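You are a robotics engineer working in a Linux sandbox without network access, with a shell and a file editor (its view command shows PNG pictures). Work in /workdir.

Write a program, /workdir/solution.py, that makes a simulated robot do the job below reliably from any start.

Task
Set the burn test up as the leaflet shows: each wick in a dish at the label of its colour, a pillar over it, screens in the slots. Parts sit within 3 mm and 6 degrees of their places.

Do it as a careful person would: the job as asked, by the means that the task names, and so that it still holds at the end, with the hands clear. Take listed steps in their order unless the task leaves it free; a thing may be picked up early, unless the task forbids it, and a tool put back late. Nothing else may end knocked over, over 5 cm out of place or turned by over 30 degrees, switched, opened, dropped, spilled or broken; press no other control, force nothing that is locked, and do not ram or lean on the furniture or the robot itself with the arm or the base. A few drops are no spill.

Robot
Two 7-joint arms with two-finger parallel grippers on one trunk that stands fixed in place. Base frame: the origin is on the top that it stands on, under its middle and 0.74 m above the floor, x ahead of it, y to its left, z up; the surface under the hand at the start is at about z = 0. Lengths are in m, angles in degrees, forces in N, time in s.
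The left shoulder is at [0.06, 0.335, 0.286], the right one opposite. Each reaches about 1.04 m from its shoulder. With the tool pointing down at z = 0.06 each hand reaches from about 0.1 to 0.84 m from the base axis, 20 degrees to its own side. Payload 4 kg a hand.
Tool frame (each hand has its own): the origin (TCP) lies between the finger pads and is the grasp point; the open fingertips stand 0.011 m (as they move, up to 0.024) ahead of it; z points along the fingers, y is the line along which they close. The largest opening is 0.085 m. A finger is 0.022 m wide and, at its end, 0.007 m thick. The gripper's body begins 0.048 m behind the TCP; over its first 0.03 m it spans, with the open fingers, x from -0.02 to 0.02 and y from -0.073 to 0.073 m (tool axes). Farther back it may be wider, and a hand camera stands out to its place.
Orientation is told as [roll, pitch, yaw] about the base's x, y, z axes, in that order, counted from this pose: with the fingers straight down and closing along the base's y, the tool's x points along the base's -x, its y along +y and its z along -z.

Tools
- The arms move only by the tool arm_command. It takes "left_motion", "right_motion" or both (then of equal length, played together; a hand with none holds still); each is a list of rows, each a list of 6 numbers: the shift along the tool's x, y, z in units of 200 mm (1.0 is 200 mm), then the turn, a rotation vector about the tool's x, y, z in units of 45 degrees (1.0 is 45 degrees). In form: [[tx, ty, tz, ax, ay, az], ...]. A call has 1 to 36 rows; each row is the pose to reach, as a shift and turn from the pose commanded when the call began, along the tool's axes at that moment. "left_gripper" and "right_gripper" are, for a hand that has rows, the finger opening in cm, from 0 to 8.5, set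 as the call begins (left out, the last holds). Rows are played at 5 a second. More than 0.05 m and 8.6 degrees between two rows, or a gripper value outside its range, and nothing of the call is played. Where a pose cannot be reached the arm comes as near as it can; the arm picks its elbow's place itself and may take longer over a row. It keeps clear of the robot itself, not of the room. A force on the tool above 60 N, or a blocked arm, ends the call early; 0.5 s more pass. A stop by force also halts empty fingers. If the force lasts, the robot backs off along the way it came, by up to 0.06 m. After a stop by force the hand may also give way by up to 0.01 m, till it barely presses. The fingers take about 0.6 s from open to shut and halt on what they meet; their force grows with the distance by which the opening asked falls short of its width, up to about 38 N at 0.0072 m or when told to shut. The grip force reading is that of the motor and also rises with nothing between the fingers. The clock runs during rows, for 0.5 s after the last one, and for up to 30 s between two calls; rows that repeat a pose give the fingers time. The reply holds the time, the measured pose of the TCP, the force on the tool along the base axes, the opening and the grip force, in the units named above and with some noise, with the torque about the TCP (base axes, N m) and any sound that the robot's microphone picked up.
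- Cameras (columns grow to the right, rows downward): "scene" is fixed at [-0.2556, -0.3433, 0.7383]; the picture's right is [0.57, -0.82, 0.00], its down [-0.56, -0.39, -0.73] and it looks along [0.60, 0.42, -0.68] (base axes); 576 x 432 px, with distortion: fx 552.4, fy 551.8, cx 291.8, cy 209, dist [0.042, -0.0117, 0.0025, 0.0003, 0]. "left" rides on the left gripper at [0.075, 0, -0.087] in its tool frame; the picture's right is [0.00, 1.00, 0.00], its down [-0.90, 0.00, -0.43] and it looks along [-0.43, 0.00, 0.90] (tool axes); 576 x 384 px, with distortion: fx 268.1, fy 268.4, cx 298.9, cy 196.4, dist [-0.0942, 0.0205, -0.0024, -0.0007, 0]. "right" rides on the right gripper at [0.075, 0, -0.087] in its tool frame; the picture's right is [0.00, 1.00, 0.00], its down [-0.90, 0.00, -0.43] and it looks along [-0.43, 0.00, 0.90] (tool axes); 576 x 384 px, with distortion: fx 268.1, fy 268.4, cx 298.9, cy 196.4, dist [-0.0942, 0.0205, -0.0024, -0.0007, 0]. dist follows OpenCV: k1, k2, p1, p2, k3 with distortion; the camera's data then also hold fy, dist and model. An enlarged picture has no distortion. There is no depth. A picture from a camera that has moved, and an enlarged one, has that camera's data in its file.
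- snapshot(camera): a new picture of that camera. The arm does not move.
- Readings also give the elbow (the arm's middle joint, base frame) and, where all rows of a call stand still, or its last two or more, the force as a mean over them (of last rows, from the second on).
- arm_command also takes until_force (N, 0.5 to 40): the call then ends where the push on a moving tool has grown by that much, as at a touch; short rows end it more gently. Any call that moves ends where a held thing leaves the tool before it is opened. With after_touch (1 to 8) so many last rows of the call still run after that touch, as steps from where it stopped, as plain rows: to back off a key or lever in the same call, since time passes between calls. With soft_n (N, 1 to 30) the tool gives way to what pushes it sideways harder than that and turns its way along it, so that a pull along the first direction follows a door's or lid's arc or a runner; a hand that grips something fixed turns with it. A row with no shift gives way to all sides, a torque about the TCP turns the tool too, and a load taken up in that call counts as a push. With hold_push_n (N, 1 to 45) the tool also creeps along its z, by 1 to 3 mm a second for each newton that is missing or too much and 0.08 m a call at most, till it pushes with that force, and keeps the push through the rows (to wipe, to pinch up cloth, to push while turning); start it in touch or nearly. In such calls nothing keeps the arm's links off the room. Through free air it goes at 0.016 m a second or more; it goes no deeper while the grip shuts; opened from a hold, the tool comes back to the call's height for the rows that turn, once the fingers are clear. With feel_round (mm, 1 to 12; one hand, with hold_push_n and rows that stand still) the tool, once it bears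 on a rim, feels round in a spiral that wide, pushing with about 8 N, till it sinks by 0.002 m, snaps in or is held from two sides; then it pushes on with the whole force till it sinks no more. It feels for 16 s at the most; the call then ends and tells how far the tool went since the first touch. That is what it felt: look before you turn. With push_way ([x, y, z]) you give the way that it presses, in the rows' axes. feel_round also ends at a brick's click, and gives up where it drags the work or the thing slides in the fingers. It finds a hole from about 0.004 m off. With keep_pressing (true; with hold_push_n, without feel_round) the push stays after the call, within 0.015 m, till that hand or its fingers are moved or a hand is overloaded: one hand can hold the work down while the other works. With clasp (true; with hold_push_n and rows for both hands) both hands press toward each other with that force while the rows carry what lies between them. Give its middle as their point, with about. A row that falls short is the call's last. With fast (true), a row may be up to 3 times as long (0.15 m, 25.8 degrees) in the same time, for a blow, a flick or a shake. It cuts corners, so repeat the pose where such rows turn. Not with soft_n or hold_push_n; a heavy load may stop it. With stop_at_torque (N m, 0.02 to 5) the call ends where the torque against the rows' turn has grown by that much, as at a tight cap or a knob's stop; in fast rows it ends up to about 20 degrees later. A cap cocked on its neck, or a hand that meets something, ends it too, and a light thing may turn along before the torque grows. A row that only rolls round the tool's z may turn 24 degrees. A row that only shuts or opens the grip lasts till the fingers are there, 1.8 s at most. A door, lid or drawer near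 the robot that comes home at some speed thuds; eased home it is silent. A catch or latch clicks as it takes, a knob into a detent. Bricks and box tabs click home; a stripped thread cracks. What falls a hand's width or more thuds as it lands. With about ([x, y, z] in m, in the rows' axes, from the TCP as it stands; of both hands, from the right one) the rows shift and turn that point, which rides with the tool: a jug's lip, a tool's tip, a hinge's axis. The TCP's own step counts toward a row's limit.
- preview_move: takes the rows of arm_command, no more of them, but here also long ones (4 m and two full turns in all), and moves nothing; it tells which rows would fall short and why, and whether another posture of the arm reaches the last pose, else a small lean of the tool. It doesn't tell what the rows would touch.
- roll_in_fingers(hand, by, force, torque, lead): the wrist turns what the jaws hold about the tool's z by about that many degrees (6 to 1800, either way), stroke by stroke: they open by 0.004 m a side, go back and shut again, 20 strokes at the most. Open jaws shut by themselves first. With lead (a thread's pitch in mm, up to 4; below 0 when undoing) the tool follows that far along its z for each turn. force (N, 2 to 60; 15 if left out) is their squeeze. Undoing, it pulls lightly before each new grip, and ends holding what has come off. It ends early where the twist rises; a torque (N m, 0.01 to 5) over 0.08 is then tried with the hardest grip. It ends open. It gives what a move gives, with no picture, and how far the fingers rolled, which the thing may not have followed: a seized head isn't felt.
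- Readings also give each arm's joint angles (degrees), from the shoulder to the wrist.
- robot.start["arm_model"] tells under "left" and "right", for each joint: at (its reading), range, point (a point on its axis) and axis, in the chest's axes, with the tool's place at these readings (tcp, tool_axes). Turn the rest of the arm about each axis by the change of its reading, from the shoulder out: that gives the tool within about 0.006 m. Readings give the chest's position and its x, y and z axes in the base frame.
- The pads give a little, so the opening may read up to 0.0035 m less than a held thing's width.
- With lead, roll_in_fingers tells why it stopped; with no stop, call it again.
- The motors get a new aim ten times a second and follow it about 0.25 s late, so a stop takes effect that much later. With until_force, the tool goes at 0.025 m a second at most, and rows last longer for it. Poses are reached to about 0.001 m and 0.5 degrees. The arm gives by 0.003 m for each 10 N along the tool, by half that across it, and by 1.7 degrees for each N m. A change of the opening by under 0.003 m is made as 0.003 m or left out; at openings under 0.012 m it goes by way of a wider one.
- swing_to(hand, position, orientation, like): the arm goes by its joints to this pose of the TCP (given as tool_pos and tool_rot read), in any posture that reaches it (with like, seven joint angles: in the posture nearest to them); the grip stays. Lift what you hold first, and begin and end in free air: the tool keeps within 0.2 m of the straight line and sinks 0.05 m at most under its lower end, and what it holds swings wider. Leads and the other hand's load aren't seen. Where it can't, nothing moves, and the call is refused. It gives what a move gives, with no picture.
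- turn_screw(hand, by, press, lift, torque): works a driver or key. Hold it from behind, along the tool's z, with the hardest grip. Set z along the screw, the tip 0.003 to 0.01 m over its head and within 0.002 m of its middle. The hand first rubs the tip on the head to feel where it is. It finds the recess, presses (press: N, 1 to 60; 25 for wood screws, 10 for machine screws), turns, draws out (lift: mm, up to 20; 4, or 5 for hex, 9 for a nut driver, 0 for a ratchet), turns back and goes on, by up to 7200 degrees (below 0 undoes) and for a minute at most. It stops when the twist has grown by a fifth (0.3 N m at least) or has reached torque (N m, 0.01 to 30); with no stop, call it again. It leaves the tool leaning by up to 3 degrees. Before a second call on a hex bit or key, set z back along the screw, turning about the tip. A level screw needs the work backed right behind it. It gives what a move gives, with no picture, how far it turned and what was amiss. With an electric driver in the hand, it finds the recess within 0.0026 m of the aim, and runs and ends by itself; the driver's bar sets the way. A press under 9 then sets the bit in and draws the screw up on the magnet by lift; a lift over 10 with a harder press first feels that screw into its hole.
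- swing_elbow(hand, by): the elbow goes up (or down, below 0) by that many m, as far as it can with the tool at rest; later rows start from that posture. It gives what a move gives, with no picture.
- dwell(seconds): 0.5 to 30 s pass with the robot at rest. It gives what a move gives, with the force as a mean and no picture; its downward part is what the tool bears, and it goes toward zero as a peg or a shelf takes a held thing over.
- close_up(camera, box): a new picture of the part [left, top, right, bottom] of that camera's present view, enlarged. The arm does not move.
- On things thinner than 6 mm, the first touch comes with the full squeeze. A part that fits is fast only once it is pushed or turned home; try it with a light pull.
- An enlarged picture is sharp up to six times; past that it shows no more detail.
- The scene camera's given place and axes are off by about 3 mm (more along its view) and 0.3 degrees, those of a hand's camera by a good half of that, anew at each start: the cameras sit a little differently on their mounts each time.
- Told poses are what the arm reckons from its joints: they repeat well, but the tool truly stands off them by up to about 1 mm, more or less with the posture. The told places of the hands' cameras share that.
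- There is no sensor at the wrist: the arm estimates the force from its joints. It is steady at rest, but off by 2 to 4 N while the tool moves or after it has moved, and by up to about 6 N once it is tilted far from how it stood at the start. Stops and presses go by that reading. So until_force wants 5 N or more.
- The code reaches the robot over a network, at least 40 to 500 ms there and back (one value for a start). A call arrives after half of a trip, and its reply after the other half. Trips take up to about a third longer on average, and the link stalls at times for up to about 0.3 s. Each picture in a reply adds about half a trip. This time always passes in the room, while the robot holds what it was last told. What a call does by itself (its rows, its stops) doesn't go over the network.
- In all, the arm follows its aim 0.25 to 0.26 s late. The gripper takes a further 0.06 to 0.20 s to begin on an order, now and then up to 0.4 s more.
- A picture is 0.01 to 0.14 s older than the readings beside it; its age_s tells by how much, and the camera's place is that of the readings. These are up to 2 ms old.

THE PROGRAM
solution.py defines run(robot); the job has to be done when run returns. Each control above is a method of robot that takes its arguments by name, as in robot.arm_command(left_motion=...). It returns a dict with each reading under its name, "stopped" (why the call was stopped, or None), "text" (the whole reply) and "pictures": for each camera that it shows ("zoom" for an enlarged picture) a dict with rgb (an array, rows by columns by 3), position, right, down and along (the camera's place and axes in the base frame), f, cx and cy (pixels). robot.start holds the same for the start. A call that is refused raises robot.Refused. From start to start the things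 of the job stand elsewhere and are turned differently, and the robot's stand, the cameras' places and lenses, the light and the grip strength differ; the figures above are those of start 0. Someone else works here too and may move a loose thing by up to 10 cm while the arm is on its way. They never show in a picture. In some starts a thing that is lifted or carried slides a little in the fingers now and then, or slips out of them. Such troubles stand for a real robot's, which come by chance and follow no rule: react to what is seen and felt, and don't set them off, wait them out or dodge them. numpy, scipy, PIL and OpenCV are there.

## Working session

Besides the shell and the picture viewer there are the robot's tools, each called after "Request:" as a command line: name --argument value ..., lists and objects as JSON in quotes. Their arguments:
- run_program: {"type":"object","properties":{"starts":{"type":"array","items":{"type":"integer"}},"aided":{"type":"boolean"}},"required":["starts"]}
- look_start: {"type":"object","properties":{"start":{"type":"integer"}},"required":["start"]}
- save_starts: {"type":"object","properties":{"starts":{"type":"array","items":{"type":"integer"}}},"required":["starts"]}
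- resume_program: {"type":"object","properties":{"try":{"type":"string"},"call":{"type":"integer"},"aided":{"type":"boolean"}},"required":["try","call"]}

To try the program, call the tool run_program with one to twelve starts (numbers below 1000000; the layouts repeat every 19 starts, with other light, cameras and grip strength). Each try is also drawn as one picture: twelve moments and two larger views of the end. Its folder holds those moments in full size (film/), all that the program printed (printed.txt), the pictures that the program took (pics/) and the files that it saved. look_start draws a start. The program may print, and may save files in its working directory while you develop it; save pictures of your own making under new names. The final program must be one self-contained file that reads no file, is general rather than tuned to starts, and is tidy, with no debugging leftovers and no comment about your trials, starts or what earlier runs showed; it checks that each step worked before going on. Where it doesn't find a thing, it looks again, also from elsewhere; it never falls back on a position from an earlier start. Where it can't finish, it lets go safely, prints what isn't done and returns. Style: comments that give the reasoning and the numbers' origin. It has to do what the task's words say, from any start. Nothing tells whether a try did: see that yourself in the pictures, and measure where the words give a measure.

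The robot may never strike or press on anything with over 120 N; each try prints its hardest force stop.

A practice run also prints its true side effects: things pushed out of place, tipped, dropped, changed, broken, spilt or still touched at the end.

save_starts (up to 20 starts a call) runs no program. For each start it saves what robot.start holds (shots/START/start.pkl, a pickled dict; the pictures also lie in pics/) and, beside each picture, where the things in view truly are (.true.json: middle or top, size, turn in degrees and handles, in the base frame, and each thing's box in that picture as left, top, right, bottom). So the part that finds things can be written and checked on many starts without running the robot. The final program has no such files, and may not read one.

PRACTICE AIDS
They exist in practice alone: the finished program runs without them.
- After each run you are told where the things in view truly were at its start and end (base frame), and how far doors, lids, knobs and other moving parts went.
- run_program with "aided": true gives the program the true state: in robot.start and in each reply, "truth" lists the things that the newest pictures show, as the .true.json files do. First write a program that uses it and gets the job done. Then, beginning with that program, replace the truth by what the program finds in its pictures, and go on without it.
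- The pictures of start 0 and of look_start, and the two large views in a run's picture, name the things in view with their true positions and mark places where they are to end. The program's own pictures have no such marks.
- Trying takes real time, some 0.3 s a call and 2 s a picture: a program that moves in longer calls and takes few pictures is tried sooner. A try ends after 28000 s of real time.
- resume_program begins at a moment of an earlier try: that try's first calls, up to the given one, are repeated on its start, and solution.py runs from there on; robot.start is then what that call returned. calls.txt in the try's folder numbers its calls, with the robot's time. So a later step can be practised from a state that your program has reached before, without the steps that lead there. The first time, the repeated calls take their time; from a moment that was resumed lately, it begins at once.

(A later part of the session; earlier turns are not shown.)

```bash
cd /workdir; cat src/c_find.py src/d_room.py
```

```text
# ---------------------------------------------------------------------------------------------
# Finding the things in the survey pictures
# ---------------------------------------------------------------------------------------------
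# Plans of the table: cell [row, column] lies at x = PLAN_X + row * CELL, y = PLAN_Y + column * CELL.
CELL, PLAN_X, PLAN_Y, PLAN_SHAPE = 2 * MM, -0.02, -0.46, (350, 640)
# The evidence from which a part counts as seen: between what real parts get and what cloth, wood
# grain or print get. A close picture of a free part shows more; fingers or its seat hide some of it.
SEEN, SEEN_FREE, SEEN_PARTLY = {"dish": 0.41, "wick": 0.45, "pillar": 0.57, "screen": 0.48}, 0.48, 0.4
# Rings on a part's end, and the jump in log brightness across them from which it is the hollow end.
# A pillar's plain top gives up to 0.11, its funnel 0.22 or more.
ENDS = {"pillar": (np.array([5, 7, 9, 11]) * MM, 0.16), "dish": (np.array([4, 13, 22]) * MM, 0.07)}


def cell_point(row, column, z):
    return np.stack(np.broadcast_arrays(PLAN_X + row * CELL, PLAN_Y + column * CELL, z), -1)


def cell_of(points):
    index = np.rint((points[..., :2] - [PLAN_X, PLAN_Y]) / CELL).astype(int)
    return np.clip(index[..., 0], 0, PLAN_SHAPE[0] - 1), np.clip(index[..., 1], 0, PLAN_SHAPE[1] - 1)


def balanced(view):
    """Log colours with the table at zero: it is grey and fills most of a survey picture."""
    greyish = np.abs(view.log - view.log.mean(axis=2, keepdims=True)).max(axis=2) < 0.22
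    return view.log - np.median(view.log[greyish & (view.clear > 0)], axis=0)


def plan_of(views, cues, z):
    """The mean of one cue picture per view on the plane at height z. What really lies at that
    height falls on the same cells from all views; the rest is smeared out."""
    total, count = 0, 0
    for view, cue in zip(views, cues):
        lens = np.array([[view.f, 0, view.centre[0]], [0, view.f, view.centre[1]], [0, 0, 1]])
        cells = np.array([[0, CELL, PLAN_X], [CELL, 0, PLAN_Y], [0, 0, z], [0, 0, 1]])
        seen = view.clear.astype(np.float32)[..., None]
        both = cv2.warpPerspective(np.dstack([cue, np.ones_like(seen)]).astype(np.float32) * seen,
                                   lens @ inverse(view.camera)[:3] @ cells, PLAN_SHAPE[::-1],
                                   flags=cv2.INTER_LINEAR | cv2.WARP_INVERSE_MAP)
        total, count = total + both[..., :-1], count + both[..., -1:]
    return np.squeeze(total / np.maximum(count, 2))


def blobs(plan, z, radius, most):
    """The middles of the most marked patches of about that radius in a plan."""
    size = radius / CELL
    marked = cv2.GaussianBlur(plan, (0, 0), 0.5 * size) - cv2.GaussianBlur(plan, (0, 0), 1.2 * size)
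    rows, columns = np.nonzero((marked == ndimage.maximum_filter(marked, int(1.5 * size))) & (marked > 0.05))
    best = np.argsort(-marked[rows, columns])[:most]
    return cell_point(rows[best], columns[best], z)


def bars(plan, z, half, most, headings, apart=0.03, frame=0):
    """The poses (x along the bar) at which a rectangle covers the most marked cells of a plan.
    With a frame's width, only the frame is to be marked, and what lies in it blank."""
    reach = int(np.hypot(*half) / CELL) + 1
    offsets = np.stack(np.mgrid[-reach:reach + 1, -reach:reach + 1], -1) * CELL
    cover = []
    for heading in headings:
        depth = half - np.abs(offsets @ about("z", heading)[:2, :2])
        outer, inner = (np.clip((depth - inset) / CELL + 0.5, 0, 1).prod(axis=2) for inset in (0, frame))
        kernel = (outer - inner) / (outer - inner).sum() - inner / inner.sum() if frame else outer / outer.sum()
        cover.append(cv2.filter2D(plan.astype(np.float32), -1, kernel, borderType=cv2.BORDER_CONSTANT))
    best, heading = np.max(cover, axis=0), np.take(headings, np.argmax(cover, axis=0))
    peaks = best == ndimage.maximum_filter(best, int(2 * apart / CELL))
    rows, columns = np.nonzero(peaks & (best > (0.1 if frame else 0.4)))
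    order = np.argsort(-best[rows, columns])[:most]
    return [pose_of(cell_point(row, column, z), about("z", heading[row, column]))
            for row, column in zip(rows[order], columns[order])]


def thin(cue, level):
    """0 to 1 where a cue stands out by level in a line of under 11 pixels."""
    ridge = cv2.morphologyEx(cue.astype(np.float32), cv2.MORPH_TOPHAT, np.ones((11, 11), np.uint8))
    return cv2.dilate(np.clip(ridge / level - 0.4, 0, 1), np.ones((3, 3), np.uint8))


def streaks(volume, heights, axes, length, most):
    """Middle and direction of the best marked straight runs of that length in a stack of plans."""
    seeds = np.argwhere(volume > 0.5)
    seeds = seeds[::len(seeds) // 5000 + 1]
    pitches = [heights[1] - heights[0], CELL, CELL]
    runs = np.linspace(-0.5, 0.5, 13)[:, None, None] * length * axes[:, [2, 0, 1]] / pitches
    reach = int(np.abs(runs).max()) + 2
    padded = np.pad(volume, reach)
    strides = np.array(padded.strides) // padded.itemsize
    starts = (seeds + reach) @ strides
    marks = sum(padded.ravel()[starts[:, None] + steps] for steps in np.rint(runs).astype(int) @ strides)
    middles, best = cell_point(seeds[:, 1], seeds[:, 2], heights[seeds[:, 0]]), marks.max(axis=1) / len(runs)
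    for _ in range(most):
        if best.max(initial=0) > 0.4:
            seed = np.argmax(best)
            best[gap_between(middles, middles[seed]) < 15 * MM] = 0
            yield middles[seed], axes[np.argmax(marks[seed])]


def views_of(points, views):
    """The views that show these points; those of one hand if it has three, as the arms differ by 1 mm."""
    showing = [view for view in views if view.shows(view.project(points)[0]).all()]
    own = max(([view for view in showing if view.hand == hand] for hand in HANDS), key=len)
    return own if len(own) >= 3 else showing


def find_slab(views):
    """The slab's pose and the colours of its labels from -x to +x, or None."""
    hues = [balanced(view) @ np.array(list(HUES.values())).T for view in views]
    plans = plan_of(views, [np.clip(hue - 0.3, 0, 0.4) / 0.4 for hue in hues], SLAB_TOP)
    spots = {colour: blobs(plans[..., i].copy(), SLAB_TOP, 15 * MM, 8) for i, colour in enumerate(HUES)}
    best, best_score = None, 0.45
    for labels in itertools.permutations(HUES):
        for first, middle, last in itertools.product(*(spots[colour] for colour in labels)):
            # A blob may lie anywhere along its 60 mm label.
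            if abs(gap_between(first, last) - 0.2) > 0.05 or gap_between((first + last) / 2, middle) > 0.04:
                continue
            along = unit(last - first)
            turn = np.column_stack([along, np.cross(UP, along), UP])
            pose = pose_of((first + middle + last) / 3 - turn @ [0, LABEL_Y, SLAB_TOP], turn)
            showing = views_of(middle, views)
            pose, edges = fit(slab_outline(labels), pose, showing, (12, 4, 0, 0, 0, 2), pose[:3, 3], turn)
            if score_of(edges) > best_score:
                best, best_score = (pose, labels), score_of(edges)
    return best


def posed(kind, middle, axis, colour=""):
    return Part(kind, pose_of(middle - axis * HEIGHT[kind] / 2, least_turn(UP, axis)), colour)


def whiteness(colours):
    return np.clip(colours.min(axis=2) / 0.5, 0, 1)


def yellowness(colours):
    return np.clip((colours @ YELLOW - 0.25) / 0.35, 0, 1)


def directions(count):
    """Directions that the golden angle spreads evenly over the upper half sphere; 600 lie 6 degrees apart."""
    rise, turn = (np.arange(count) + 0.5) / count, np.arange(count) * 2.39996
    return np.column_stack([np.sqrt(1 - rise ** 2) * np.cos(turn), np.sqrt(1 - rise ** 2) * np.sin(turn), rise])


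def guesses(kind, views, room):
    """Rough poses in which parts of a kind may lie, each with the spread of its error."""
    colours = [balanced(view) for view in views]
    whites = [whiteness(c) for c in colours]
    headings = about("z", np.arange(0, 360, 30))[:, :, 0]
    if kind == "dish":
        for spot in blobs(plan_of(views, whites, 24 * MM), 18 * MM, HALF[kind], 10):
            for axis in (UP, *unit(UP + 0.3 * headings[::2])):
                yield posed(kind, spot, axis), (4, 4, 4, 7, 7, 0)
    elif kind == "pillar":
        yellows = [yellowness(c) for c in colours]
        # The top of a standing pillar may be burnt out to white, which is only 0.4 over a well lit table.
        tops = [np.maximum(yellow, np.clip(c[..., 1] / 0.25 - 0.6, 0, 1)) for yellow, c in zip(yellows, colours)]
        for spot in blobs(plan_of(views, tops, 57 * MM), 31 * MM, HALF[kind], 24):
            yield posed(kind, spot, UP), (5, 5, 5, 2, 2, 0)
        for spot in blobs(plan_of(views, yellows, 26 * MM), 22 * MM, HALF[kind], 24):
            for axis in headings[:6]:
                yield posed(kind, spot, axis), (6, 6, 4, 3, 3, 10)
    elif kind == "wick":
        heights = np.arange(2, 92, 4) * MM
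        cues = [np.dstack([thin(c @ hue, 0.2) for hue in STEM_HUES.values()]) for c in colours]
        volume = np.stack([plan_of(views, cues, z) for z in heights]) * room.bare()[..., None]
        tabs = blobs(plan_of(views, whites, 7 * MM), 40 * MM, HALF[kind], 30)
        for i, colour in enumerate(HUES):
            for middle, axis in streaks(volume[..., i], heights, directions(600), 54 * MM, 16):
                for sign in (1, -1):
                    yield posed(kind, middle - sign * axis * 3 * MM, sign * axis, colour), (5, 5, 5, 6, 6, 6)
            for spot in tabs:
                yield posed(kind, spot, UP, colour), (3, 3, 4, 1, 1, 0)
            # A wick that lies on its tab's rim and its tip has its middle 6 mm over the ground.
            for level in np.searchsorted(heights, 5 * MM + np.array([0, BOARD_TOP, SLAB_TOP])):
                for bar in bars(volume[level, ..., i], heights[level], np.array([28, 1]) * MM, 6, range(0, 180, 6)):
                    for sign in (1, -1):
                        axis = unit(sign * bar[:3, 0] - LYING_WICK_SLOPE * UP)
                        yield posed(kind, bar[:3, 3] - 3 * MM * axis, axis, colour), (6, 6, 2, 2, 2, 3)
    else:
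        edges = [thin(c.min(axis=2), 0.25) for c in colours]
        # With only one corner down in its slot, a screen leans by 12 degrees and stands 6 mm higher.
        for rise, leans in ((0, [0]), (6 * MM, [-12, 12])):
            top = BOARD_TOP + HEIGHT[kind] + rise
            tops = bars(plan_of(views, edges, top), top, np.array([HALF[kind], MM]), 8, range(0, 180, 3), 20 * MM)
            for bar, lean in itertools.product(tops, leans):
                yield Part(kind, bar @ pose_of(turn=about("y", lean)) @ pose_of(-UP * HEIGHT[kind])), (4, 4, 2, 2, 2, 2)


def surface_cue(kind, view):
    """0 to 1 where a picture shows what such a part's surface may be: white, yellow or just plain."""
    if kind != "screen":
        return (whiteness if kind == "dish" else yellowness)(balanced(view))
    slope = np.linalg.norm(np.gradient(view.log, axis=(0, 1)), axis=0).max(axis=2)
    return cv2.erode(FAINT_EDGE ** 2 / (slope ** 2 + FAINT_EDGE ** 2), np.ones((3, 3), np.uint8))


def stray_guesses(kind, views, room):
    """Further guesses, for a part that has fallen: at any slant, and on top of other things."""
    cues, bare = [surface_cue(kind, view) for view in views], room.bare()
    for z in np.array([3, 15, 30, 50, 80] if kind == "screen" else [25, 45, 65]) * MM:
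        plan = plan_of(views, cues, z)
        if kind == "screen":
            half = np.array([HALF[kind], HEIGHT[kind] / 2]) + 3 * MM
            edges = plan_of(views, [1 - cue for cue in cues], z) * bare
            for bar in bars(edges, z, half, 6, range(0, 180, 4), frame=7 * MM):
                for roll, pitch in ((0, 0), (20, 0), (-20, 0), (0, 20), (0, -20)):
                    pose = bar @ pose_of(turn=about("y", pitch) @ about("x", 90 + roll))
                    yield Part(kind, pose @ pose_of(-UP * HEIGHT[kind] / 2)), (4, 4, 6, 8, 8, 3)
        else:
            for spot in blobs(plan * bare, z, HALF["pillar"], 8):
                for axis in directions(30):
                    yield posed(kind, spot, axis), (5, 5, 7, 10, 10, 10)


def evidence(part, edges):
    """The share of a part's outline that the pictures back; of a wick, stem and tab each."""
    if part.kind != "wick":
        return score_of(edges)
    support = edges.support()
    return np.sqrt(np.prod([support[chosen].sum() / max(chosen.sum(), 8) for chosen in (edges.tinted, ~edges.tinted)]))


def stem_contrast(part, views):
    """By how much each hue stands out along a wick's stem, against the ground 4 mm to either side."""
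    stem, contrasts = place(part.pose, np.linspace(12, 64, 20)[:, None] * MM * UP), [np.zeros(3)]
    for view in views:
        side = unit(np.cross(stem - view.camera[:3, 3], part.pose[:3, 2]))
        pixels = view.project(stem + np.array([-4, 0, 4])[:, None, None] * MM * side)[0]
        left, middle, right = view.read(view.log, pixels) @ np.array(list(HUES.values())).T
        contrasts.append((middle - np.maximum(left, right))[view.shows(pixels).all(axis=0)])
    return dict(zip(HUES, np.median(np.vstack(contrasts), axis=0)))


def right_way_round(part, view):
    """A pillar or a lying dish, turned end for end if the end that faces the camera calls for that.
    Both have one plain end, on which the brightness runs on smoothly even under a shadow. On the
    other it jumps: across the rim of the pillar's funnel, or from the dish's floor to its wall."""
    eye, top = place(inverse(part.pose), view.camera[:3, 3]), HEIGHT[part.kind]
    on_top, (radii, least_jump) = eye[2] > top / 2, ENDS[part.kind]
    rings = np.stack([ring(radius, top * on_top, 32)[:, :3] for radius in radii])
    # The outline places the rings to about 1 mm.
    tries = [view.project(place(part.pose, rings + np.array([x, y, 0]) * MM))[0]
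             for x, y in itertools.product((-1, 0, 1), repeat=2)]
    if abs(unit(eye - top * on_top * UP)[2]) < 0.4 or not view.shows(np.array(tries)).all():
        return part
    # The highest difference across the rings takes slopes of the light out. Red shows it in shade,
    # green where red is burnt out; blue is too grainy on a yellow part.
    jumps = np.abs(np.diff([view.read(view.log, at)[..., :2] for at in tries], len(radii) - 1, axis=1))
    jump = np.median(jumps.max(axis=(1, 3)), axis=1).max()
    # A jump within a fifth of the limit settles nothing.
    wrong = jump > 1.2 * least_jump if on_top == (part.kind == "pillar") else jump < 0.8 * least_jump
    return posed(part.kind, part.middle, -part.pose[:3, 2]) if wrong else part


def lacks_wick(pillar, views):
    """Whether no wick sticks out of a seated pillar. Near its tip, give or take 1 mm, a wick is darker
    than the pillar's top to both sides by 0.55 or more in log red or green; a bare top gives 0.1."""
    spot, depths = place(pillar.pose, (ENTRY["pillar"] - SEATED["pillar"] - 2.5 * MM) * UP), []
    for view in views:
        side = unit(np.cross(spot - view.camera[:3, 3], UP))
        pixels = view.project(spot + np.add.outer([-4, 0, 4], [-1, 0, 1])[..., None] * MM * side)[0]
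        left, middle, right = view.read(view.log, pixels)[..., :2]
        if view.shows(pixels).all():
            depths.append(np.max(np.minimum(left, right) - middle))
    return len(depths) >= 2 and np.median(depths) < 0.25


def may_be_reversed(part):
    return part.kind == "pillar" or part.kind == "dish" and lies(part.pose)


def refit(part, views, spread, axes=np.eye(3), pivot=None):
    """The part as these views show it, and the evidence for it."""
    pose, edges = fit(outline_of(part), part.pose, views, spread, part.middle if pivot is None else pivot, axes)
    return Part(part.kind, pose, part.colour), evidence(part, edges)


def ends_of(part):
    return place(part.pose, np.outer([0, HEIGHT[part.kind]], UP))


def fit_guesses(guessed, views, room):
    """The parts that two or more views bear out, the surest first, several to a spot."""
    found = []
    for guess, spread in guessed:
        showing, kind = views_of(ends_of(guess), views), guess.kind
        if len(showing) < 2 or not room.vacant(guess.middle):
            continue
        part, score = refit(guess, showing, spread)
        if score > 0.55 * SEEN[kind]:
            # A second search from there gets out of near misses, and tries the part end for end.
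            again = [part]
            if may_be_reversed(part):
                again.append(posed(kind, part.middle, -part.pose[:3, 2]))
            found += [(part, score)] + [refit(other, showing, spread) for other in again]
    return [part for part, score in sorted(found, key=lambda entry: -entry[1])
            if score > SEEN[part.kind] and room.vacant(ends_of(part)).all()]


def distinct(parts, apart):
    kept = []
    for part in parts:
        if all(gap_between(part.middle, other.middle) > apart for other in kept):
            kept.append(part)
    return kept


def find_parts(kind, views, room):
    """The parts of a kind that stand, lean or lie on the ground, the surest first."""
    found = fit_guesses(guesses(kind, views, room), views, room)
    if kind == "wick":
        found = [part for part in found if stem_contrast(part, views)[part.colour] > 0.05]
    return distinct(found, 20 * MM)


def find_strays(kind, views, room):
    """Fallen parts. From the side their outlines are plain rectangles, which many things have,
    so the surface within has to look right too."""
    def surface(part):
        inner = 0.3 * part.middle + 0.7 * place(part.pose, HULLS[kind])
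        pixels = [view.project(inner)[0] for view in views]
        samples = [view.read(cue, at[None])[0][view.shows(at)] for view, cue, at in zip(views, cues, pixels)]
        return np.concatenate(samples).mean()

    if kind == "wick":
        return []  # find_parts tries all of its slants
    cues = [surface_cue(kind, view) for view in views]
    found = fit_guesses(stray_guesses(kind, views, room), views, room)
    # The round ones are half in shade.
    return distinct((part for part in found if surface(part) > (0.7 if kind == "screen" else 0.4)), 35 * MM)


def in_fingers(part, view):
    """A held part as the view shows it, and the evidence. It can only have slid or turned in the
    plane of the pads. A slide goes downward; it is rare, so it has to fit clearly better."""
    axes, pads = view.tool[:3, :3], place(view.tool, PAD_HALF * UP)
    down = unit(axes[:, 1] * axes[2, 1] - UP)
    stayed, *slid = [refit(Part(part.kind, shifted(part.pose, slide * down), part.colour), [view],
                           (2, 0.4, 1.5, 0.5, 4, 0.5), axes, pads) for slide in np.arange(0, 20, 2.5) * MM]
    best = max(slid, key=lambda entry: entry[1])
    return best if best[1] > stayed[1] + 0.04 else stayed


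# ---------------------------------------------------------------------------------------------
# What the arms have to keep off
# ---------------------------------------------------------------------------------------------
BOARD_HALF, RACK_HALF, RACK_TOP = np.array([120, 80]) * MM, np.array([47, 11]) * MM, 27 * MM
WOOD = np.array([0.24, 0.19])  # log R/G and log G/B of the boards, against the table
# The leaflet is a wedge whose face leans back by 0.53 of its height. A wall may be right behind it.
LEAFLET_HALF, LEAFLET_TOP, LEAFLET_DEPTH, LEAFLET_LEAN = 0.21, 0.265, 0.19, 0.53
FAR_LIMIT, LEFT_LIMIT, RIGHT_LIMIT = 0.6, 0.7, -0.43  # the survey shows no more of the table than this
LINK_R = 50 * MM


def as_spheres(points, radius):
    """Rows of [x, y, z, radius]."""
    return np.pad(points.reshape(-1, 3), ((0, 0), (0, 1)), constant_values=radius)


def least_gap(points, spheres):
    return (cdist(points, spheres[:, :3]) - spheres[:, 3]).min()


def chain(points, radius, pitch):
    """Spheres along the lines that join the points."""
    runs = [np.linspace(a, b, int(gap_between(a, b) / pitch) + 2) for a, b in itertools.pairwise(np.array(points))]
    return as_spheres(np.vstack(runs), radius)


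# The robot's middle post (foot, bracket, pole), as the hand cameras show it.
POST = np.vstack([chain([(0, 0, 0), (0, 0, 0.04)], 0.055, 0.02),
                  chain([(-0.1, 0, 0.097), (0.06, 0, 0.097)], 0.035, 0.02),
                  chain([(0, 0, 0.11), (-0.155, 0, 0.75)], 0.025, 0.025)])


def hull(kind):
    """Points all over a part, closer to one another than a finger is wide."""
    half, top = HALF[kind], HEIGHT[kind]
    if kind == "screen":
        return np.vstack([line((-half, 0, z), (half, 0, z), 16) for z in np.linspace(0, top, 8)])[:, :3]
    if kind == "wick":
        return np.vstack([ring(half, 0, 12)[:, :3], np.linspace(0, top, 15)[:, None] * UP])
    return np.vstack([ring(half, z, 24) for z in np.linspace(0, top, 4)])[:, :3]


HULLS = {kind: hull(kind) for kind in HALF}


def spheres_of(part):
    return as_spheres(place(part.pose, HULLS[part.kind]), STEM_R)


def footprint(pose, half):
    """The cells of the plan under a rectangle."""
    cells = place(inverse(pose), cell_point(*np.indices(PLAN_SHAPE), 0))
    return np.all(np.abs(cells[..., :2]) < half, axis=-1)


def grown(mask, distance):
    """A mask widened by a distance; a negative one narrows it."""
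    if distance < 0:
        return ~grown(~mask, -distance)
    return cv2.distanceTransform((~mask).astype(np.uint8), cv2.DIST_L2, 5) * CELL <= distance


class Room:
    """The heights of boards, slab and cloths over the table, the leaflet and the walls."""

    def __init__(self, views, slab, columns):
        self.robot = np.vstack([POST, *columns])
        colours = [balanced(view) for view in views]
        plan = plan_of(views, colours, 0)
        # The leaflet's foot is a long straight step from grey to white; its frame has y toward the robot.
        white = np.clip(plan.mean(axis=2) / 0.25, 0, 1)
        step = np.clip(np.roll(white, -3, axis=0) - np.roll(white, 3, axis=0), 0, 0.6) / 0.6
        feet = bars(step, 0, np.array([LEAFLET_HALF, CELL]), 1, range(60, 121))
        self.leaflet = feet[0] if feet else pose_of((FAR_LIMIT, 0, 0), about("z", 90))
        wood = gap_between(-np.diff(plan_of(views, colours, BOARD_TOP), axis=2), WOOD) < 0.13
        self.boards = np.zeros(PLAN_SHAPE, bool)
        for board in bars(wood, 0, BOARD_HALF, 2, range(0, 180, 3), 0.14):
            self.boards |= footprint(board, BOARD_HALF + CELL)
        # Cloth is what else is coloured and, unlike any part, over 70 mm wide; its corners go with it.
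        coloured = (np.ptp(plan, axis=2) > 0.2) & ~self.boards & ~footprint(slab, SLAB_HALF + 10 * MM)
        for distance in np.array([-5, 5 + 14, -13]) * MM:  # drops the stems of wicks, then closes gaps
            coloured = grown(coloured, distance)
        self.cloth = ndimage.binary_fill_holes(coloured & grown(grown(coloured, -35 * MM), 90 * MM))
        self.racks = np.zeros(PLAN_SHAPE, bool)
        self.furnish(slab, [])

    def furnish(self, slab, loose):
        """Updates the heights with the slab's place and with what the loose parts tell."""
        for part in loose:
            if part.kind == "pillar":
                self.cloth &= ~footprint(pose_of(part.middle), 45 * MM)
            if part.kind == "screen" and tilt_of(part.pose) < 6:
                self.racks |= footprint(part.pose, RACK_HALF)
        # One picture tells no heights of cloth: it is taken for a heap up to 0.13 m high.
        heap = np.minimum(ndimage.distance_transform_edt(self.cloth) * CELL * 1.2, 0.13)
        self.heights = np.max([heap, self.boards * BOARD_TOP, self.racks * RACK_TOP,
                               footprint(slab, SLAB_HALF + CELL) * SLAB_TOP], axis=0)

    def clearance(self, points):
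        """How far points are from all of that; below zero they are inside."""
        along, ahead, height = np.moveaxis(place(inverse(self.leaflet), points), -1, 0)
        return np.min([height - self.heights[cell_of(points)], ahead + LEAFLET_DEPTH, points[..., 1] - RIGHT_LIMIT,
                       np.max([(ahead + LEAFLET_LEAN * height) / np.hypot(1, LEAFLET_LEAN),
                               np.abs(along) - LEAFLET_HALF, height - LEAFLET_TOP], axis=0)], axis=0)

    def vacant(self, points):
        """Whether a part can be at these points: not on the leaflet, which has pictures of parts, nor
        in the robot's stand, nor beyond the survey."""
        along, ahead, _ = np.moveaxis(place(inverse(self.leaflet), points), -1, 0)
        off_robot = np.all([gap_between(points, sphere[:3]) > sphere[3] - 5 * MM for sphere in self.robot], axis=0)
        return ((ahead > 0) | (np.abs(along) > LEAFLET_HALF + 20 * MM)) & off_robot & (points[..., 1] < LEFT_LIMIT)

    def bare(self):
        """The cells without print or folds of cloth, whose lines look like stems."""
        return self.vacant(cell_point(*np.indices(PLAN_SHAPE), 0)) & ~grown(self.cloth, -8 * MM)

    def rested(self, part):
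        """The part set square on the ground, if it is as near to that as the survey's error."""
        pose = part.pose
        if tilt_of(pose) < 3 and part.kind != "screen":
            pose = posed(part.kind, part.middle, UP).pose
        if part.fallen and abs(pose[2, 1]) > np.cos(np.radians(6)):
            turn = least_turn(pose[:3, 1] * np.sign(pose[2, 1]), UP)
            pose = twisted(pose, np.append(np.zeros(3), Rotation.from_matrix(turn).as_rotvec()), part.middle)
        points = place(pose, HULLS[part.kind])
        under = self.heights[cell_of(points)]
        # The points of a stem or a screen lie in its middle; a lying wick rests on its tab as well.
        gap = points[:, 2].min() - under.min() - SCREEN_HALF_THICK * part.fallen
        gap -= STEM_R / 2 * (part.kind == "wick" and tilt_of(pose) > 3)
        # Over uneven ground it may be propped up, but it can't be under the lowest of it.
        near = -4 * MM < gap < (4 * MM if np.ptp(under) == 0 else 0)
        return Part(part.kind, shifted(pose, -gap * UP) if near else pose, part.colour)
```

```bash
cd /workdir; cat src/e_arm.py
```

```text
# ---------------------------------------------------------------------------------------------
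# An arm: a model of its joints, and the calls that move it
# ---------------------------------------------------------------------------------------------
# Joint angles within which rows are followed without the elbow swinging out: well inside the
# stated ranges, and 12 degrees or more from the straight wrist.
JOINT_LOW, JOINT_HIGH = np.array([-165, -115, -120, 22, -140, 10, -142]), np.array([165, 115, 120, 143, 140, 110, 142])
SWIVELS = (0, 15, -15, 30, -30, 45, -45, 60, -60)
PARKS = {"left": (0.33, 0.52, 0.36), "right": (0.36, -0.30, 0.36)}  # where one hand waits while the other works
OPEN = 85 * MM
WIDE_BOX = [110, 0, 488, 252]  # all of a hand camera's view that lies ahead of the fingers


class Trouble(Exception):
    """A step did not work. The job looks at the table again and goes on from what it finds."""


def split(start, goals, step, turn):
    """Poses from start through the goals, at most that step and turn apart."""
    poses = []
    for a, b in itertools.pairwise([start, *goals]):
        twist = np.append(b[:3, 3] - a[:3, 3], Rotation.from_matrix(b[:3, :3] @ a[:3, :3].T).as_rotvec())
        count = int(max(np.linalg.norm(twist[:3]) / step, turn_between(a, b) / turn)) + 1
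        poses += [twisted(a, twist * (i + 1) / count, a[:3, 3]) for i in range(count)]
    return poses


def upright_tool(position, heading=0):
    """The fingers straight down, and the camera on the side of that heading."""
    return pose_of(position, about("z", heading + 180) @ TOOL_DOWN)


class Arm:
    def __init__(self, robot, hand):
        self.robot, self.hand = robot, hand
        start, model = robot.start, robot.start["arm_model"][hand]
        chest = pose_of(start["chest position"], np.transpose(start["chest axes"]))
        self.model_at, self.model_points = np.array(model["at"]), place(chest, np.array(model["point"]))
        self.model_axes = unit(np.array(model["axis"]) @ chest[:3, :3].T)
        self.model_tool = chest @ pose_of(model["tcp"], with_axes(model["tool_axes"]))
        self.read(start)
        self.aim, self.park = self.tool, upright_tool(PARKS[hand])
        self.lens = start["pictures"][hand]
        self.eye, self.mount = inverse(self.tool) @ camera_of(self.lens), np.eye(4)
        self.failed_grips = []  # the lean and the part's spot of each move that has gone wrong

    def read(self, reply):
        turn = Rotation.from_euler("xyz", reply[f"{self.hand}_tool_rot"], degrees=True).as_matrix()
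        self.tool = pose_of(reply[f"{self.hand}_tool_pos"], turn @ TOOL_DOWN)
        self.joints, self.gap = np.array(reply[f"{self.hand}_joint angles"]), reply[f"{self.hand}_finger_gap"]

    # The model
    def forward(self, joints):
        """The tool's pose, and a point and the direction of each joint's axis."""
        moved, points, axes = np.eye(4), [], []
        for point, axis, angle in zip(self.model_points, self.model_axes, np.radians(joints - self.model_at)):
            points.append(place(moved, point))
            axes.append(moved[:3, :3] @ axis)
            turn = cv2.Rodrigues(axis * angle)[0]
            moved = moved @ pose_of(point - turn @ point, turn)
        return moved @ self.model_tool, np.array(points), np.array(axes)

    def toward(self, joints, pose):
        """The joints after a short way to a pose. Like the robot, it moves them least."""
        for _ in range(2):
            tool, points, axes = self.forward(joints)
            slopes = np.hstack([np.cross(axes, tool[:3, 3] - points), axes])
            miss = np.append(pose[:3, 3] - tool[:3, 3], cv2.Rodrigues(pose[:3, :3] @ tool[:3, :3].T)[0])
            joints = joints + np.degrees(slopes @ np.linalg.solve(slopes.T @ slopes + 1e-6 * np.eye(6), miss))
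        return joints

    def posture(self, pose):
        """The joints for a pose, or None. The elbow stands over the line from shoulder to wrist,
        or is swung about it by as little as brings all joints into their ranges."""
        shoulder, elbow, wrist = self.model_points[[1, 3, 5]]
        upper, fore = gap_between(shoulder, elbow), gap_between(elbow, wrist)
        reach = pose[:3, 3] - gap_between(wrist, self.model_tool[:3, 3]) * pose[:3, 2] - shoulder
        bend = np.arccos(np.clip((reach @ reach - upper ** 2 - fore ** 2) / (2 * upper * fore), -1, 1))
        at_shoulder = np.arctan2(fore * np.sin(bend), upper + fore * np.cos(bend))
        pitch = np.arctan2(np.hypot(*reach[:2]), reach[2]) - at_shoulder
        swung = Rotation.from_rotvec(np.outer(SWIVELS, unit(reach)), degrees=True)
        upper_arm = swung * Rotation.from_euler("ZY", [np.arctan2(reach[1], reach[0]), pitch])
        hand = (upper_arm * Rotation.from_euler("y", bend)).inv() * Rotation.from_matrix(pose[:3, :3] * [-1, -1, 1])
        # Of the two ways to turn the shoulder, take the one with the upper arm less rolled.
        first = upper_arm.as_euler("ZYZ", degrees=True)
        first = np.where(np.abs(first[:, 2:]) > 90, first * [1, -1, 1] + [180, 0, 180], first)
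        angles = np.column_stack([first, np.full(len(first), np.degrees(bend)), hand.as_euler("ZYZ", degrees=True)])
        # The two arms are mirror images, so their rolling joints count opposite ways.
        side = -self.model_axes[0, 2]
        for joints in (angles * [-side, 1, side, 1, side, 1, side] + 180) % 360 - 180:
            if self.allows(joints, 5):
                return self.toward(joints, pose)
        return None

    @staticmethod
    def allows(joints, margin=0):
        return np.all((joints > JOINT_LOW + margin) & (joints < JOINT_HIGH - margin))

    def links(self, joints):
        """Spheres over the upper arm, the forearm and the wrist."""
        return chain(self.forward(joints)[1][[1, 3, 5, 6]], LINK_R, 0.04)

    def column(self):
        return chain([self.model_points[0] * [1, 1, 0], self.model_points[1]], LINK_R + 5 * MM, 0.03)

    def spheres(self, tool):
        """What the other arm has to keep off while this one's tool is at that pose."""
        joints = self.joints if tool is self.tool else self.posture(tool)
        hand = as_spheres(place(tool, box_points(hand_boxes(OPEN, OPEN))), 10 * MM)
        return np.vstack([self.column(), self.links(joints), hand])

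    @property
    def parked(self):
        return gap_between(self.tool[:3, 3], self.park[:3, 3]) < 0.01

    # The robot
    def follow(self, goals, step=0.035, turn=7.0, **options):
        """Moves the tool through poses in straight lines. Returns why it was stopped, or None."""
        poses, stopped = split(self.aim, goals, step, turn), None
        while poses and not stopped:
            batch, poses = poses[:36], poses[36:]
            rows = [np.append(way[:3, 3] / 0.2, Rotation.from_matrix(way[:3, :3]).as_rotvec(degrees=True) / 45).tolist()
                    for way in inverse(self.aim) @ batch]
            reply = self.robot.arm_command(**{f"{self.hand}_motion": rows}, **options)
            self.read(reply)
            # Rows count from the pose last commanded, unless the arm did not get there.
            stopped, self.aim = reply["stopped"], batch[-1]
            # A touch of 14 N, the hardest that is asked for, bends the arm by about half of this.
            off = gap_between(self.tool[:3, 3], self.aim[:3, 3]) > 8 * MM or turn_between(self.tool, self.aim) > 4
            if off and not stopped:
                stopped = "it fell short"
            if stopped:
                self.aim = self.tool
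        return stopped

    def move(self, goals, **options):
        stopped = self.follow(goals, **options)
        if stopped:
            raise Trouble(f"the {self.hand} arm was stopped: {stopped}")

    def grip(self, opening):
        """Sets the fingers. They need up to 0.4 s to begin and 0.6 s to move; rows last 0.2 s."""
        self.follow([self.aim] * 4, **{f"{self.hand}_gripper": 100 * opening})

    def swing(self, pose, like):
        turn = Rotation.from_matrix(pose[:3, :3] @ TOOL_DOWN).as_euler("xyz", degrees=True)
        reply = self.robot.swing_to(hand=self.hand, position=pose[:3, 3].tolist(), orientation=turn.tolist(),
                                    like=like.tolist())
        self.read(reply)
        self.aim = self.tool if reply["stopped"] else pose
        if reply["stopped"]:
            raise Trouble(f"the {self.hand} arm was stopped: {reply['stopped']}")

    def look(self, points=None):
        """An enlarged picture that holds these points, or the wide one."""
        box = WIDE_BOX
        if points is not None:
            local = place(inverse(self.tool @ self.eye), points)
            pixels = self.lens["f"] * local[:, :2] / np.maximum(local[:, 2:], 0.02) + [self.lens["cx"], self.lens["cy"]]
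            size = np.array(self.lens["rgb"].shape[1::-1])
            # Enlarging by over six adds nothing.
            half = size / 2 * np.clip(np.max((np.ptp(pixels, axis=0) + 16) / size), 1 / 6, 0.8)
            middle = np.clip((pixels.min(axis=0) + pixels.max(axis=0)) / 2, half, size - half)
            box = np.rint([*(middle - half), *(middle + half)]).astype(int).tolist()
        picture = self.robot.close_up(camera=self.hand, box=box)["pictures"]["zoom"]
        return View(picture, self.hand, camera_of(picture) @ inverse(self.eye), self.gap, self.mount)
```

```bash
cd /workdir; cat src/f_plan.py
```

```text
# ---------------------------------------------------------------------------------------------
# Planning how a part gets to its place
# ---------------------------------------------------------------------------------------------
@dataclass
class Grip:
    """Openings: to go round the part, to hold it, and the part's width. lowest is the height of the
    pads' lowest corner over the part's foot, for a standing and for a lying part."""
    wide: float
    shut: float
    width: float
    lowest: tuple

    @property
    def boxes(self):
        return hand_boxes(self.width, self.wide)


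# 7 mm to each side leaves room for errors; 4 mm under the width squeezes with about 20 N. The pads
# stay 1.5 mm over the slab with a dish and 6 mm over the dish with a pillar. A wick or a screen is
# held by its top 25 to 30 mm; a lying wick nearer to its tab, where the stem is clear of the ground.
GRIPS = {"dish": Grip(68 * MM, 50 * MM, 54 * MM, (10.5 * MM, 10.5 * MM)),
         "wick": Grip(18 * MM, 0, 2.7 * MM, (44 * MM, 23 * MM)),
         "pillar": Grip(52 * MM, 34 * MM, 38 * MM, (26 * MM, 19 * MM)),
         "screen": Grip(18 * MM, 0, 3 * MM, (65 * MM, 65 * MM))}
# A fallen screen is taken by its long edges, a little below its middle: its top stays free.
EDGE_GRIP = Grip(OPEN, 70 * MM, 80 * MM, (25 * MM, 25 * MM))
HOVER = 50 * MM  # this far back along the tool, the camera has the part in the middle of its picture
WITHDRAWN = 120 * MM  # this far back, a level hand rises clear of one that has taken over its screen
SWING_HEIGHTS = (0.16, 0.22, 0.28, 0.34)  # the lowest clears all parts, the highest the leaflet too
FLOOR = 1 * MM  # kept under the fingertips
# Kept round each box of the hand (pads, finger backs, knuckles, links, twice; the body) and the arm.
BOX_MARGINS, LINK_MARGIN = np.array([0.5, 0.5, 2, 3] * 2 + [6] * len(BODY_BOXES)) * MM, 12 * MM
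BOX_GRID = np.array(list(itertools.product((0, 0.5, 1), repeat=3)))
TIPS = [0, 1, 4, 5]


def grip_of(part):
    return EDGE_GRIP if part.fallen else GRIPS[part.kind]


def lies(pose):
    """Whether a part lies flat. A wick that has toppled in its dish leans on the rim at 70 degrees."""
    return tilt_of(pose) > 80


def backed(tool, distance=HOVER):
    return shifted(tool, -distance * tool[:3, 2])


def raised(tool, height):
    return shifted(tool, UP * max(height - tool[2, 3], 0))


def spun(part):
    """The poses that look the same, as the part is round or, a screen, alike on both sides and at
    both ends. Those of a round part begin with one that has its y level."""
    if part.kind == "screen":
        end_for_end = [part.pose @ pose_of(UP * HEIGHT["screen"], about("x", 180))] if part.fallen else []
        return [pose @ pose_of(turn=about("z", spin)) for pose in [part.pose, *end_for_end] for spin in (0, 180)]
    first = np.degrees(np.arctan2(part.pose[2, 1], part.pose[2, 0]))
    return [part.pose @ pose_of(turn=about("z", spin)) for spin in first + np.arange(0, 360, 15)]


def corner_first(target, depth, inset=4 * MM, lean=12):
    """A screen that leans in its plane, with its corner on the camera's side that deep in the slot
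    and that far from where it ends up. At 12 degrees the other corner is 17 mm higher."""
    corner = np.array([-HALF["screen"], 0, 0])
    shift = [inset, 0, SLAB_TOP - SEATED["screen"] - depth]
    return target @ pose_of(corner + shift, about("y", -lean)) @ pose_of(-corner)


def poised(kind, target):
    """A part 5 mm over the first thing that it has to pass on its way to the target."""
    if kind == "screen":
        return corner_first(target, -5 * MM)
    return shifted(target, (ENTRY[kind] + 5 * MM - SEATED[kind]) * UP)


def hand_boxes(shut, wide):
    return np.concatenate([finger_boxes(shut, wide), BODY_BOXES])


def box_points(boxes):
    return boxes[:, :1] + BOX_GRID * np.diff(boxes, axis=1)


def box_distances(boxes, points):
    outside = np.maximum(np.maximum(boxes[:, :1] - points, points - boxes[:, 1:]), 0)
    return np.linalg.norm(outside, axis=2)


def grasp_of(room, part, pose, lean):
    """The tool's pose in the frame of the part, spun to that pose, or None.
    The fingers close along the part's y, or level across a fallen screen. The tool leans by lean
    about that line, and the part's axis runs through the end of the pads."""
    grip, up = grip_of(part), pose[2, :3]
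    tip, turn = tip_of(grip.width), TOOL_DOWN @ about("y", -lean)
    if part.fallen:
        turn = about("z", 90) @ turn
        turn = least_turn(turn[:, 1], turn[:, 1] - (turn[:, 1] @ up) * up) @ turn
    # Leaning by over 60 degrees, or with one finger above the other, the hand would be in the table.
    rise = up - (up @ turn[:, 1]) * turn[:, 1]
    if angle_between(turn[:, 2], -up) > 60 or np.linalg.norm(rise) < 0.9:
        return None
    square_end = grip.lowest[int(lies(pose))] + PAD_HALF * (abs(turn[2, 0]) + abs(turn[2, 2]))
    if tilt_of(pose) > 135:  # it stands on its head
        square_end = HEIGHT[part.kind] - square_end
    grasp = pose_of(square_end * UP - (tip - PAD_HALF) * turn[:, 2], turn)
    lines = np.arange(0, HEIGHT[part.kind], 0.5 * MM)[None, :, None] * UP
    if part.fallen:
        lines = lines + np.array([-1, 1])[:, None, None] * [HALF["screen"], 0, 0]
        grasp = shifted(grasp, -up * HALF["screen"] * abs(up[0]))  # down to its lower edge
    # Where the ground is in the way, the tool rises in the plane of the pads.
    pads = box_points(grip.boxes[TIPS])
    grasp = shifted(grasp, rise / (rise @ rise) * max(FLOOR - room.clearance(place(pose @ grasp, pads)).min(), 0))
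    # A grip on under 6 mm of the part's length would be a hinge. What is seen up to 1.5 mm beyond
    # fingertips on the ground is still in reach. But pads that get less than 2.5 mm past the middle
    # of a stem or an edge only hold it if their ends lie along it and both are equally low.
    across, _, ahead = np.moveaxis(place(inverse(grasp), lines), -1, 0)
    held = (np.abs(across) < PAD_HALF) & (ahead < tip + 1.5 * MM) & (ahead > tip - 38 * MM)
    square = abs(lean) == 90 and abs(up @ turn[:, 1]) < 0.1
    firm = held.sum(axis=1).min() * 0.5 * MM >= 6 * MM and (square or tip - ahead[held].min() > 2.5 * MM)
    return grasp if firm else None


def lean_cost(lean):
    return (lean / 60) ** 2 + abs(lean) / 120


@dataclass
class Plan:
    """source and target are the part's poses, spun so that the same grasp fits both."""
    arm: Arm
    part: Part
    goal: Part
    lean: float
    source: np.ndarray
    target: np.ndarray
    grasp: np.ndarray
    cost: float
    carry: list = None
    onward: "Plan" = None  # of the other hand, if it takes the part over at the target

    @property
    def grip(self):
        return grip_of(self.part)


class Space:
    """The room with all that stands in it, as one arm has to mind it. other holds the spheres of the other arm."""

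    def __init__(self, room, arm, other, parts):
        self.room, self.arm, self.parts = room, arm, parts
        self.things = np.vstack([POST, other, *map(spheres_of, parts)])
        self.near_hand = np.vstack([self.things, arm.column()])

    def spare(self, tool, joints, boxes):
        """The least clearance of hand and arm beyond their margins."""
        to_room = self.room.clearance(place(tool, box_points(boxes))).min(axis=1) - BOX_MARGINS
        # Fingertips are meant to come close to the ground.
        to_room[TIPS] = np.where(to_room[TIPS] > 0, 1, to_room[TIPS])
        local = place(inverse(tool), self.near_hand[:, :3])
        near = gap_between(local, -0.08 * UP) < 0.16 + self.near_hand[:, 3]
        to_things = (box_distances(boxes, local[near]) - self.near_hand[near, 3]).min(axis=1, initial=1) - BOX_MARGINS
        links = self.arm.links(joints)[:, :3]
        to_links = min(self.room.clearance(links).min(), least_gap(links, self.things))
        return min(to_room.min(), to_things.min(), to_links - LINK_R - LINK_MARGIN)

    def load_spare(self, kind, pose):
        """The least clearance of a carried part."""
        points = place(pose, HULLS[kind])
        return min(self.room.clearance(points).min(), least_gap(points, self.near_hand))

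    def cost(self, tool, boxes):
        """How awkward a pose is: a tight fit weighs most, then joints near their ends, then lean."""
        joints = self.arm.posture(tool)
        spare = -1 if joints is None else self.spare(tool, joints, boxes)
        if spare < 0:
            return np.inf
        strain = np.sum(((2 * joints - JOINT_LOW - JOINT_HIGH) / (JOINT_HIGH - JOINT_LOW)) ** 6)
        return (4 * max(1 - spare / (12 * MM), 0) ** 2 + strain + (abs(joints[2]) + 0.2 * abs(joints[6])) / 180
                + lean_cost(angle_between(tool[:3, 2], -UP)))

    def trace(self, joints, goals, boxes):
        """The joints after rows through these poses, or None if there is no free way to their end."""
        if joints is None:
            return None
        for pose in split(self.arm.forward(joints)[0], goals, 0.015, 8):
            joints = self.arm.toward(joints, pose)
            if not self.arm.allows(joints) or self.spare(pose, joints, boxes) < 0:
                return None
        return joints

    def carry(self, plan, height):
        """Poses that lift the part to that height and take it, level, over its target, or None.
        They follow an even turn of all joints, which keeps them inside their ranges."""
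        def levelled(tool):
            return shifted(tool, UP * (height - place(tool @ inverse(plan.grasp), HULLS[plan.part.kind])[:, 2].min()))

        ends = [self.arm.posture(levelled(pose @ plan.grasp)) for pose in (plan.source, plan.target)]
        if any(joints is None for joints in ends):
            return None
        count = int(np.abs(ends[1] - ends[0]).max() / 4) + 2
        poses = [levelled(self.arm.forward(joints)[0]) for joints in np.linspace(*ends, count)]
        # 16 mm allows for a part that has slid down or turned a little in the fingers.
        way = split(poses[0] @ inverse(plan.grasp), poses @ inverse(plan.grasp), 10 * MM, 6)
        free = all(self.load_spare(plan.part.kind, pose) > 16 * MM for pose in reversed(way))
        return poses if free else None

    def route(self, goal):
        """How the open hand gets to a pose: it rises to start, swings to end with the joints like,
        and comes down. Returns these three for the lowest way that is free, or None."""
        arm, boxes, shares = self.arm, hand_boxes(OPEN, OPEN), np.linspace(0, 1, 21)[1:]
        for first, second in sorted(itertools.product(SWING_HEIGHTS, repeat=2), key=sum):
            start, end = raised(arm.aim, first), raised(goal, second)
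            like, risen = arm.posture(end), arm.joints
            if like is None or self.trace(like, [goal], boxes) is None:
                continue
            for pose in split(arm.tool, [start], 0.03, 10):
                risen = arm.toward(risen, pose)
            # A swing turns all joints evenly, unless the tool would then sink by over 0.05 m or stray by
            # over 0.2 m. Near or past those limits its way is not known, so both ends have to be high.
            postures = risen + shares[:, None] * (like - risen)
            tools = np.array([arm.forward(joints)[0] for joints in postures])
            straight = np.linspace(start[:3, 3], end[:3, 3], 21)
            lower_end, astray = straight[:, 2].min(), cdist(tools[:, :3, 3], straight).min(axis=1).max()
            if lower_end < SWING_HEIGHTS[-2] - MM and (tools[:, 2, 3].min() < lower_end - 0.04 or astray > 0.18):
                continue
            # The turn is only roughly even: midway it gets 15 mm more room.
            if all(self.spare(tool, joints, boxes) > 60 * MM * share * (1 - share)
                   for tool, joints, share in zip(tools, postures, shares)):
                return start, end, like
        return None

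    def rehearse(self, plan):
        """Whether the whole move is free; it takes the lowest way, as what slips then falls least."""
        kind, pick, put = plan.part.kind, plan.source @ plan.grasp, plan.target @ plan.grasp
        boxes, opened = plan.grip.boxes, hand_boxes(plan.grip.wide, OPEN)
        first = self.arm.posture(raised(backed(pick), SWING_HEIGHTS[0]))
        holding = self.trace(self.trace(first, [backed(pick)], opened), [pick], boxes)
        heights = np.array([45, 60, 80, 105, 130, 160, 200]) * MM
        if kind == "pillar" and plan.part.middle[2] > SLAB_TOP + HALF[kind]:  # it may hide a wick
            heights = heights[heights > ENTRY[kind]]
        for height in heights if holding is not None else []:
            plan.carry = self.carry(plan, height)
            if plan.carry:
                way = [*plan.carry, poised(kind, plan.target) @ plan.grasp, put, backed(put)]
                let_go = self.trace(holding, way, boxes)
                if self.trace(let_go, [raised(backed(put), SWING_HEIGHTS[0])], opened) is not None:
                    return self.route(backed(pick)) is not None
        return False


def best_plan(spaces, parts, goals):
    """The least awkward way to take one of the parts to a goal of its colour, or None.
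    spaces(part) gives each arm's Space without that part."""
    def least_cost(option):
        part, lean = option
        at_goal = min(lean_cost(abs(lean) - tilt_of(goal.pose)) for goal in goals)
        return lean_cost(abs(lean) - tilt_of(part.pose)) + at_goal

    def cheapest(options):
        return sorted(options, key=lambda option: option[0])[:3]

    best, best_cost = None, np.inf
    for part, lean in sorted(itertools.product(parts, range(-170, 181, 10)), key=least_cost):
        # Joints and clearances always add 0.3 or more to what the lean costs.
        if least_cost((part, lean)) + 0.3 >= best_cost:
            break
        # Leaning the other way, the shut fingers would hide a thin part's foot from the camera.
        if lean < 0 and part.kind in ("wick", "screen") and not (part.fallen or lies(goals[0].pose)):
            continue
        # At these leans the camera sees a pillar's foot too close beside its top to tell the rims apart.
        if lean in (-20, -30) and part.kind == "pillar":
            continue
        boxes = grip_of(part).boxes
        for space in spaces(part):
            # One failure may be chance. After two from the same spot, that hand tries another grip.
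            if sum(abs(tried - lean) <= 10 and gap_between(spot, part.middle) < 30 * MM
                   for tried, spot in space.arm.failed_grips) >= 2:
                continue
            grasps = [(source, grasp_of(space.room, part, source, lean)) for source in spun(part)]
            picks = cheapest((space.cost(source @ grasp, boxes), source, grasp)
                             for source, grasp in grasps if grasp is not None)
            if not picks or picks[0][0] + 0.3 >= best_cost:
                continue
            puts = cheapest((space.cost(target @ picks[0][2], boxes), goal, target)
                            for goal in goals if goal.colour == part.colour for target in spun(goal))
            for (pick_cost, source, grasp), (put_cost, goal, target) in itertools.product(picks, puts):
                plan = Plan(space.arm, part, goal, lean, source, target, grasp, pick_cost + put_cost)
                if plan.cost < best_cost and space.rehearse(plan):
                    best, best_cost = plan, plan.cost
    return best


def free_spots(space):
    """Up to seven points with the most free ground round them."""
    heights = space.room.heights
    cells = cell_point(*np.indices(PLAN_SHAPE), heights)
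    taken = (heights > BOARD_TOP) | (space.room.clearance(cells + 5 * MM * UP) < 0)
    taken[cell_of(space.near_hand[space.near_hand[:, 2] < 0.15])] = True
    flat = ~grown(heights != ndimage.maximum_filter(heights, 3), 50 * MM)
    # An arm can turn a part well from 0.2 to 0.43 m off its column; the survey is sure up to 0.5 m to the side.
    folded = np.abs(cells[..., :2])
    reach = gap_between(folded, np.abs(space.arm.model_points[0, :2]))
    handy = flat & (reach > 0.2) & (reach < 0.43) & (cells[..., 0] > 0.15) & (folded[..., 1] < 0.5)
    free = ndimage.distance_transform_edt(~taken) * CELL * handy
    for _ in range(7):
        spot = cells[np.unravel_index(np.argmax(free), PLAN_SHAPE)]
        if free.max() < 50 * MM:
            return
        free[gap_between(cells, spot) < 0.12] = 0
        yield spot


def stations(space, part):
    """For each free spot, the poses in which a round part could be put by there, upright or lying."""
    slope = LYING_WICK_SLOPE if part.kind == "wick" else 0
    axes = [UP, *unit(about("z", np.arange(0, 360, 45))[:, :, 0] - slope * UP)]
    for spot in free_spots(space):
        poses = [posed(part.kind, spot, axis).pose for axis in axes]
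        poses = [shifted(pose, UP * (spot[2] - place(pose, HULLS[part.kind])[:, 2].min())) for pose in poses]
        yield [space.room.rested(Part(part.kind, pose, part.colour)) for pose in poses]


def just_over(station):
    """The goal for a station: 1 mm higher, so that fingers which reach down to the ground at the
    source have room there too. The last bit is felt."""
    return Part(station.kind, shifted(station.pose, MM * UP), station.colour)


def roundabout_plan(spaces, part, goals):
    """A first move to a station from which the part can go to a goal, at once or else by way of a
    second station; or None."""
    if not best_plan(spaces, [part], [part]):
        return None  # it can't even be lifted
    around = spaces(part)
    spots = list(stations(around[0], part))
    handy = []
    for _ in range(2):
        for choices in spots:
            onward = [best_plan(lambda _: around, [station], goals) for station in choices if station not in handy]
            pairs = [(best_plan(spaces, [part], [just_over(second.part)]), second) for second in onward if second]
            whole = [(first, second) for first, second in pairs if first]
            if whole:
                return min(whole, key=lambda pair: pair[0].cost + pair[1].cost)[0]
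            handy += [second.part for _, second in pairs]
        if not handy:
            break
        goals = [just_over(station) for station in handy]
    return None


def relay_plan(spaces, part, goals):
    """Held upright by its edges, a fallen screen has the hand level, and there is no room for that
    at the slab. So one hand holds it up over free ground and the other takes it over by its faces."""
    around = spaces(part)
    for height, spot, (giver, taker) in itertools.product((0.06, 0.13), free_spots(around[0]), (around, around[::-1])):
        choices = [Part(part.kind, pose_of(spot + height * UP, about("z", heading))) for heading in range(0, 180, 30)]
        first = best_plan(lambda _: [giver], [part], choices)
        second = first and best_plan(lambda _: [taker], [first.goal], goals)
        if second:
            holding = first.target @ first.grasp
            beside = Space(taker.room, taker.arm, giver.arm.spheres(holding), taker.parts)
            withdraws = giver.cost(backed(holding, WITHDRAWN), EDGE_GRIP.boxes) < np.inf
            if withdraws and beside.route(second.source @ second.grasp):
                first.onward = second
                return first
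    return None


def aside_plan(spaces, part):
    """A move to any station, or None."""
    plans = (best_plan(spaces, [part], list(map(just_over, choices))) for choices in stations(spaces(part)[0], part))
    return next(filter(None, plans), None)


def next_plan(spaces, parts, goals):
    """A lying part needs more room at its place, so it goes before its neighbours if it can."""
    relays = (relay_plan(spaces, part, goals) for part in parts if part.fallen)
    plan = next(filter(None, relays), None)
    for lying in (True, False):
        group = [part for part in parts if lies(part.pose) == lying and not part.fallen]
        detours = (roundabout_plan(spaces, part, goals) for part in group if part.kind != "screen")
        plan = plan or best_plan(spaces, group, goals) or next(filter(None, detours), None)
    return plan
```

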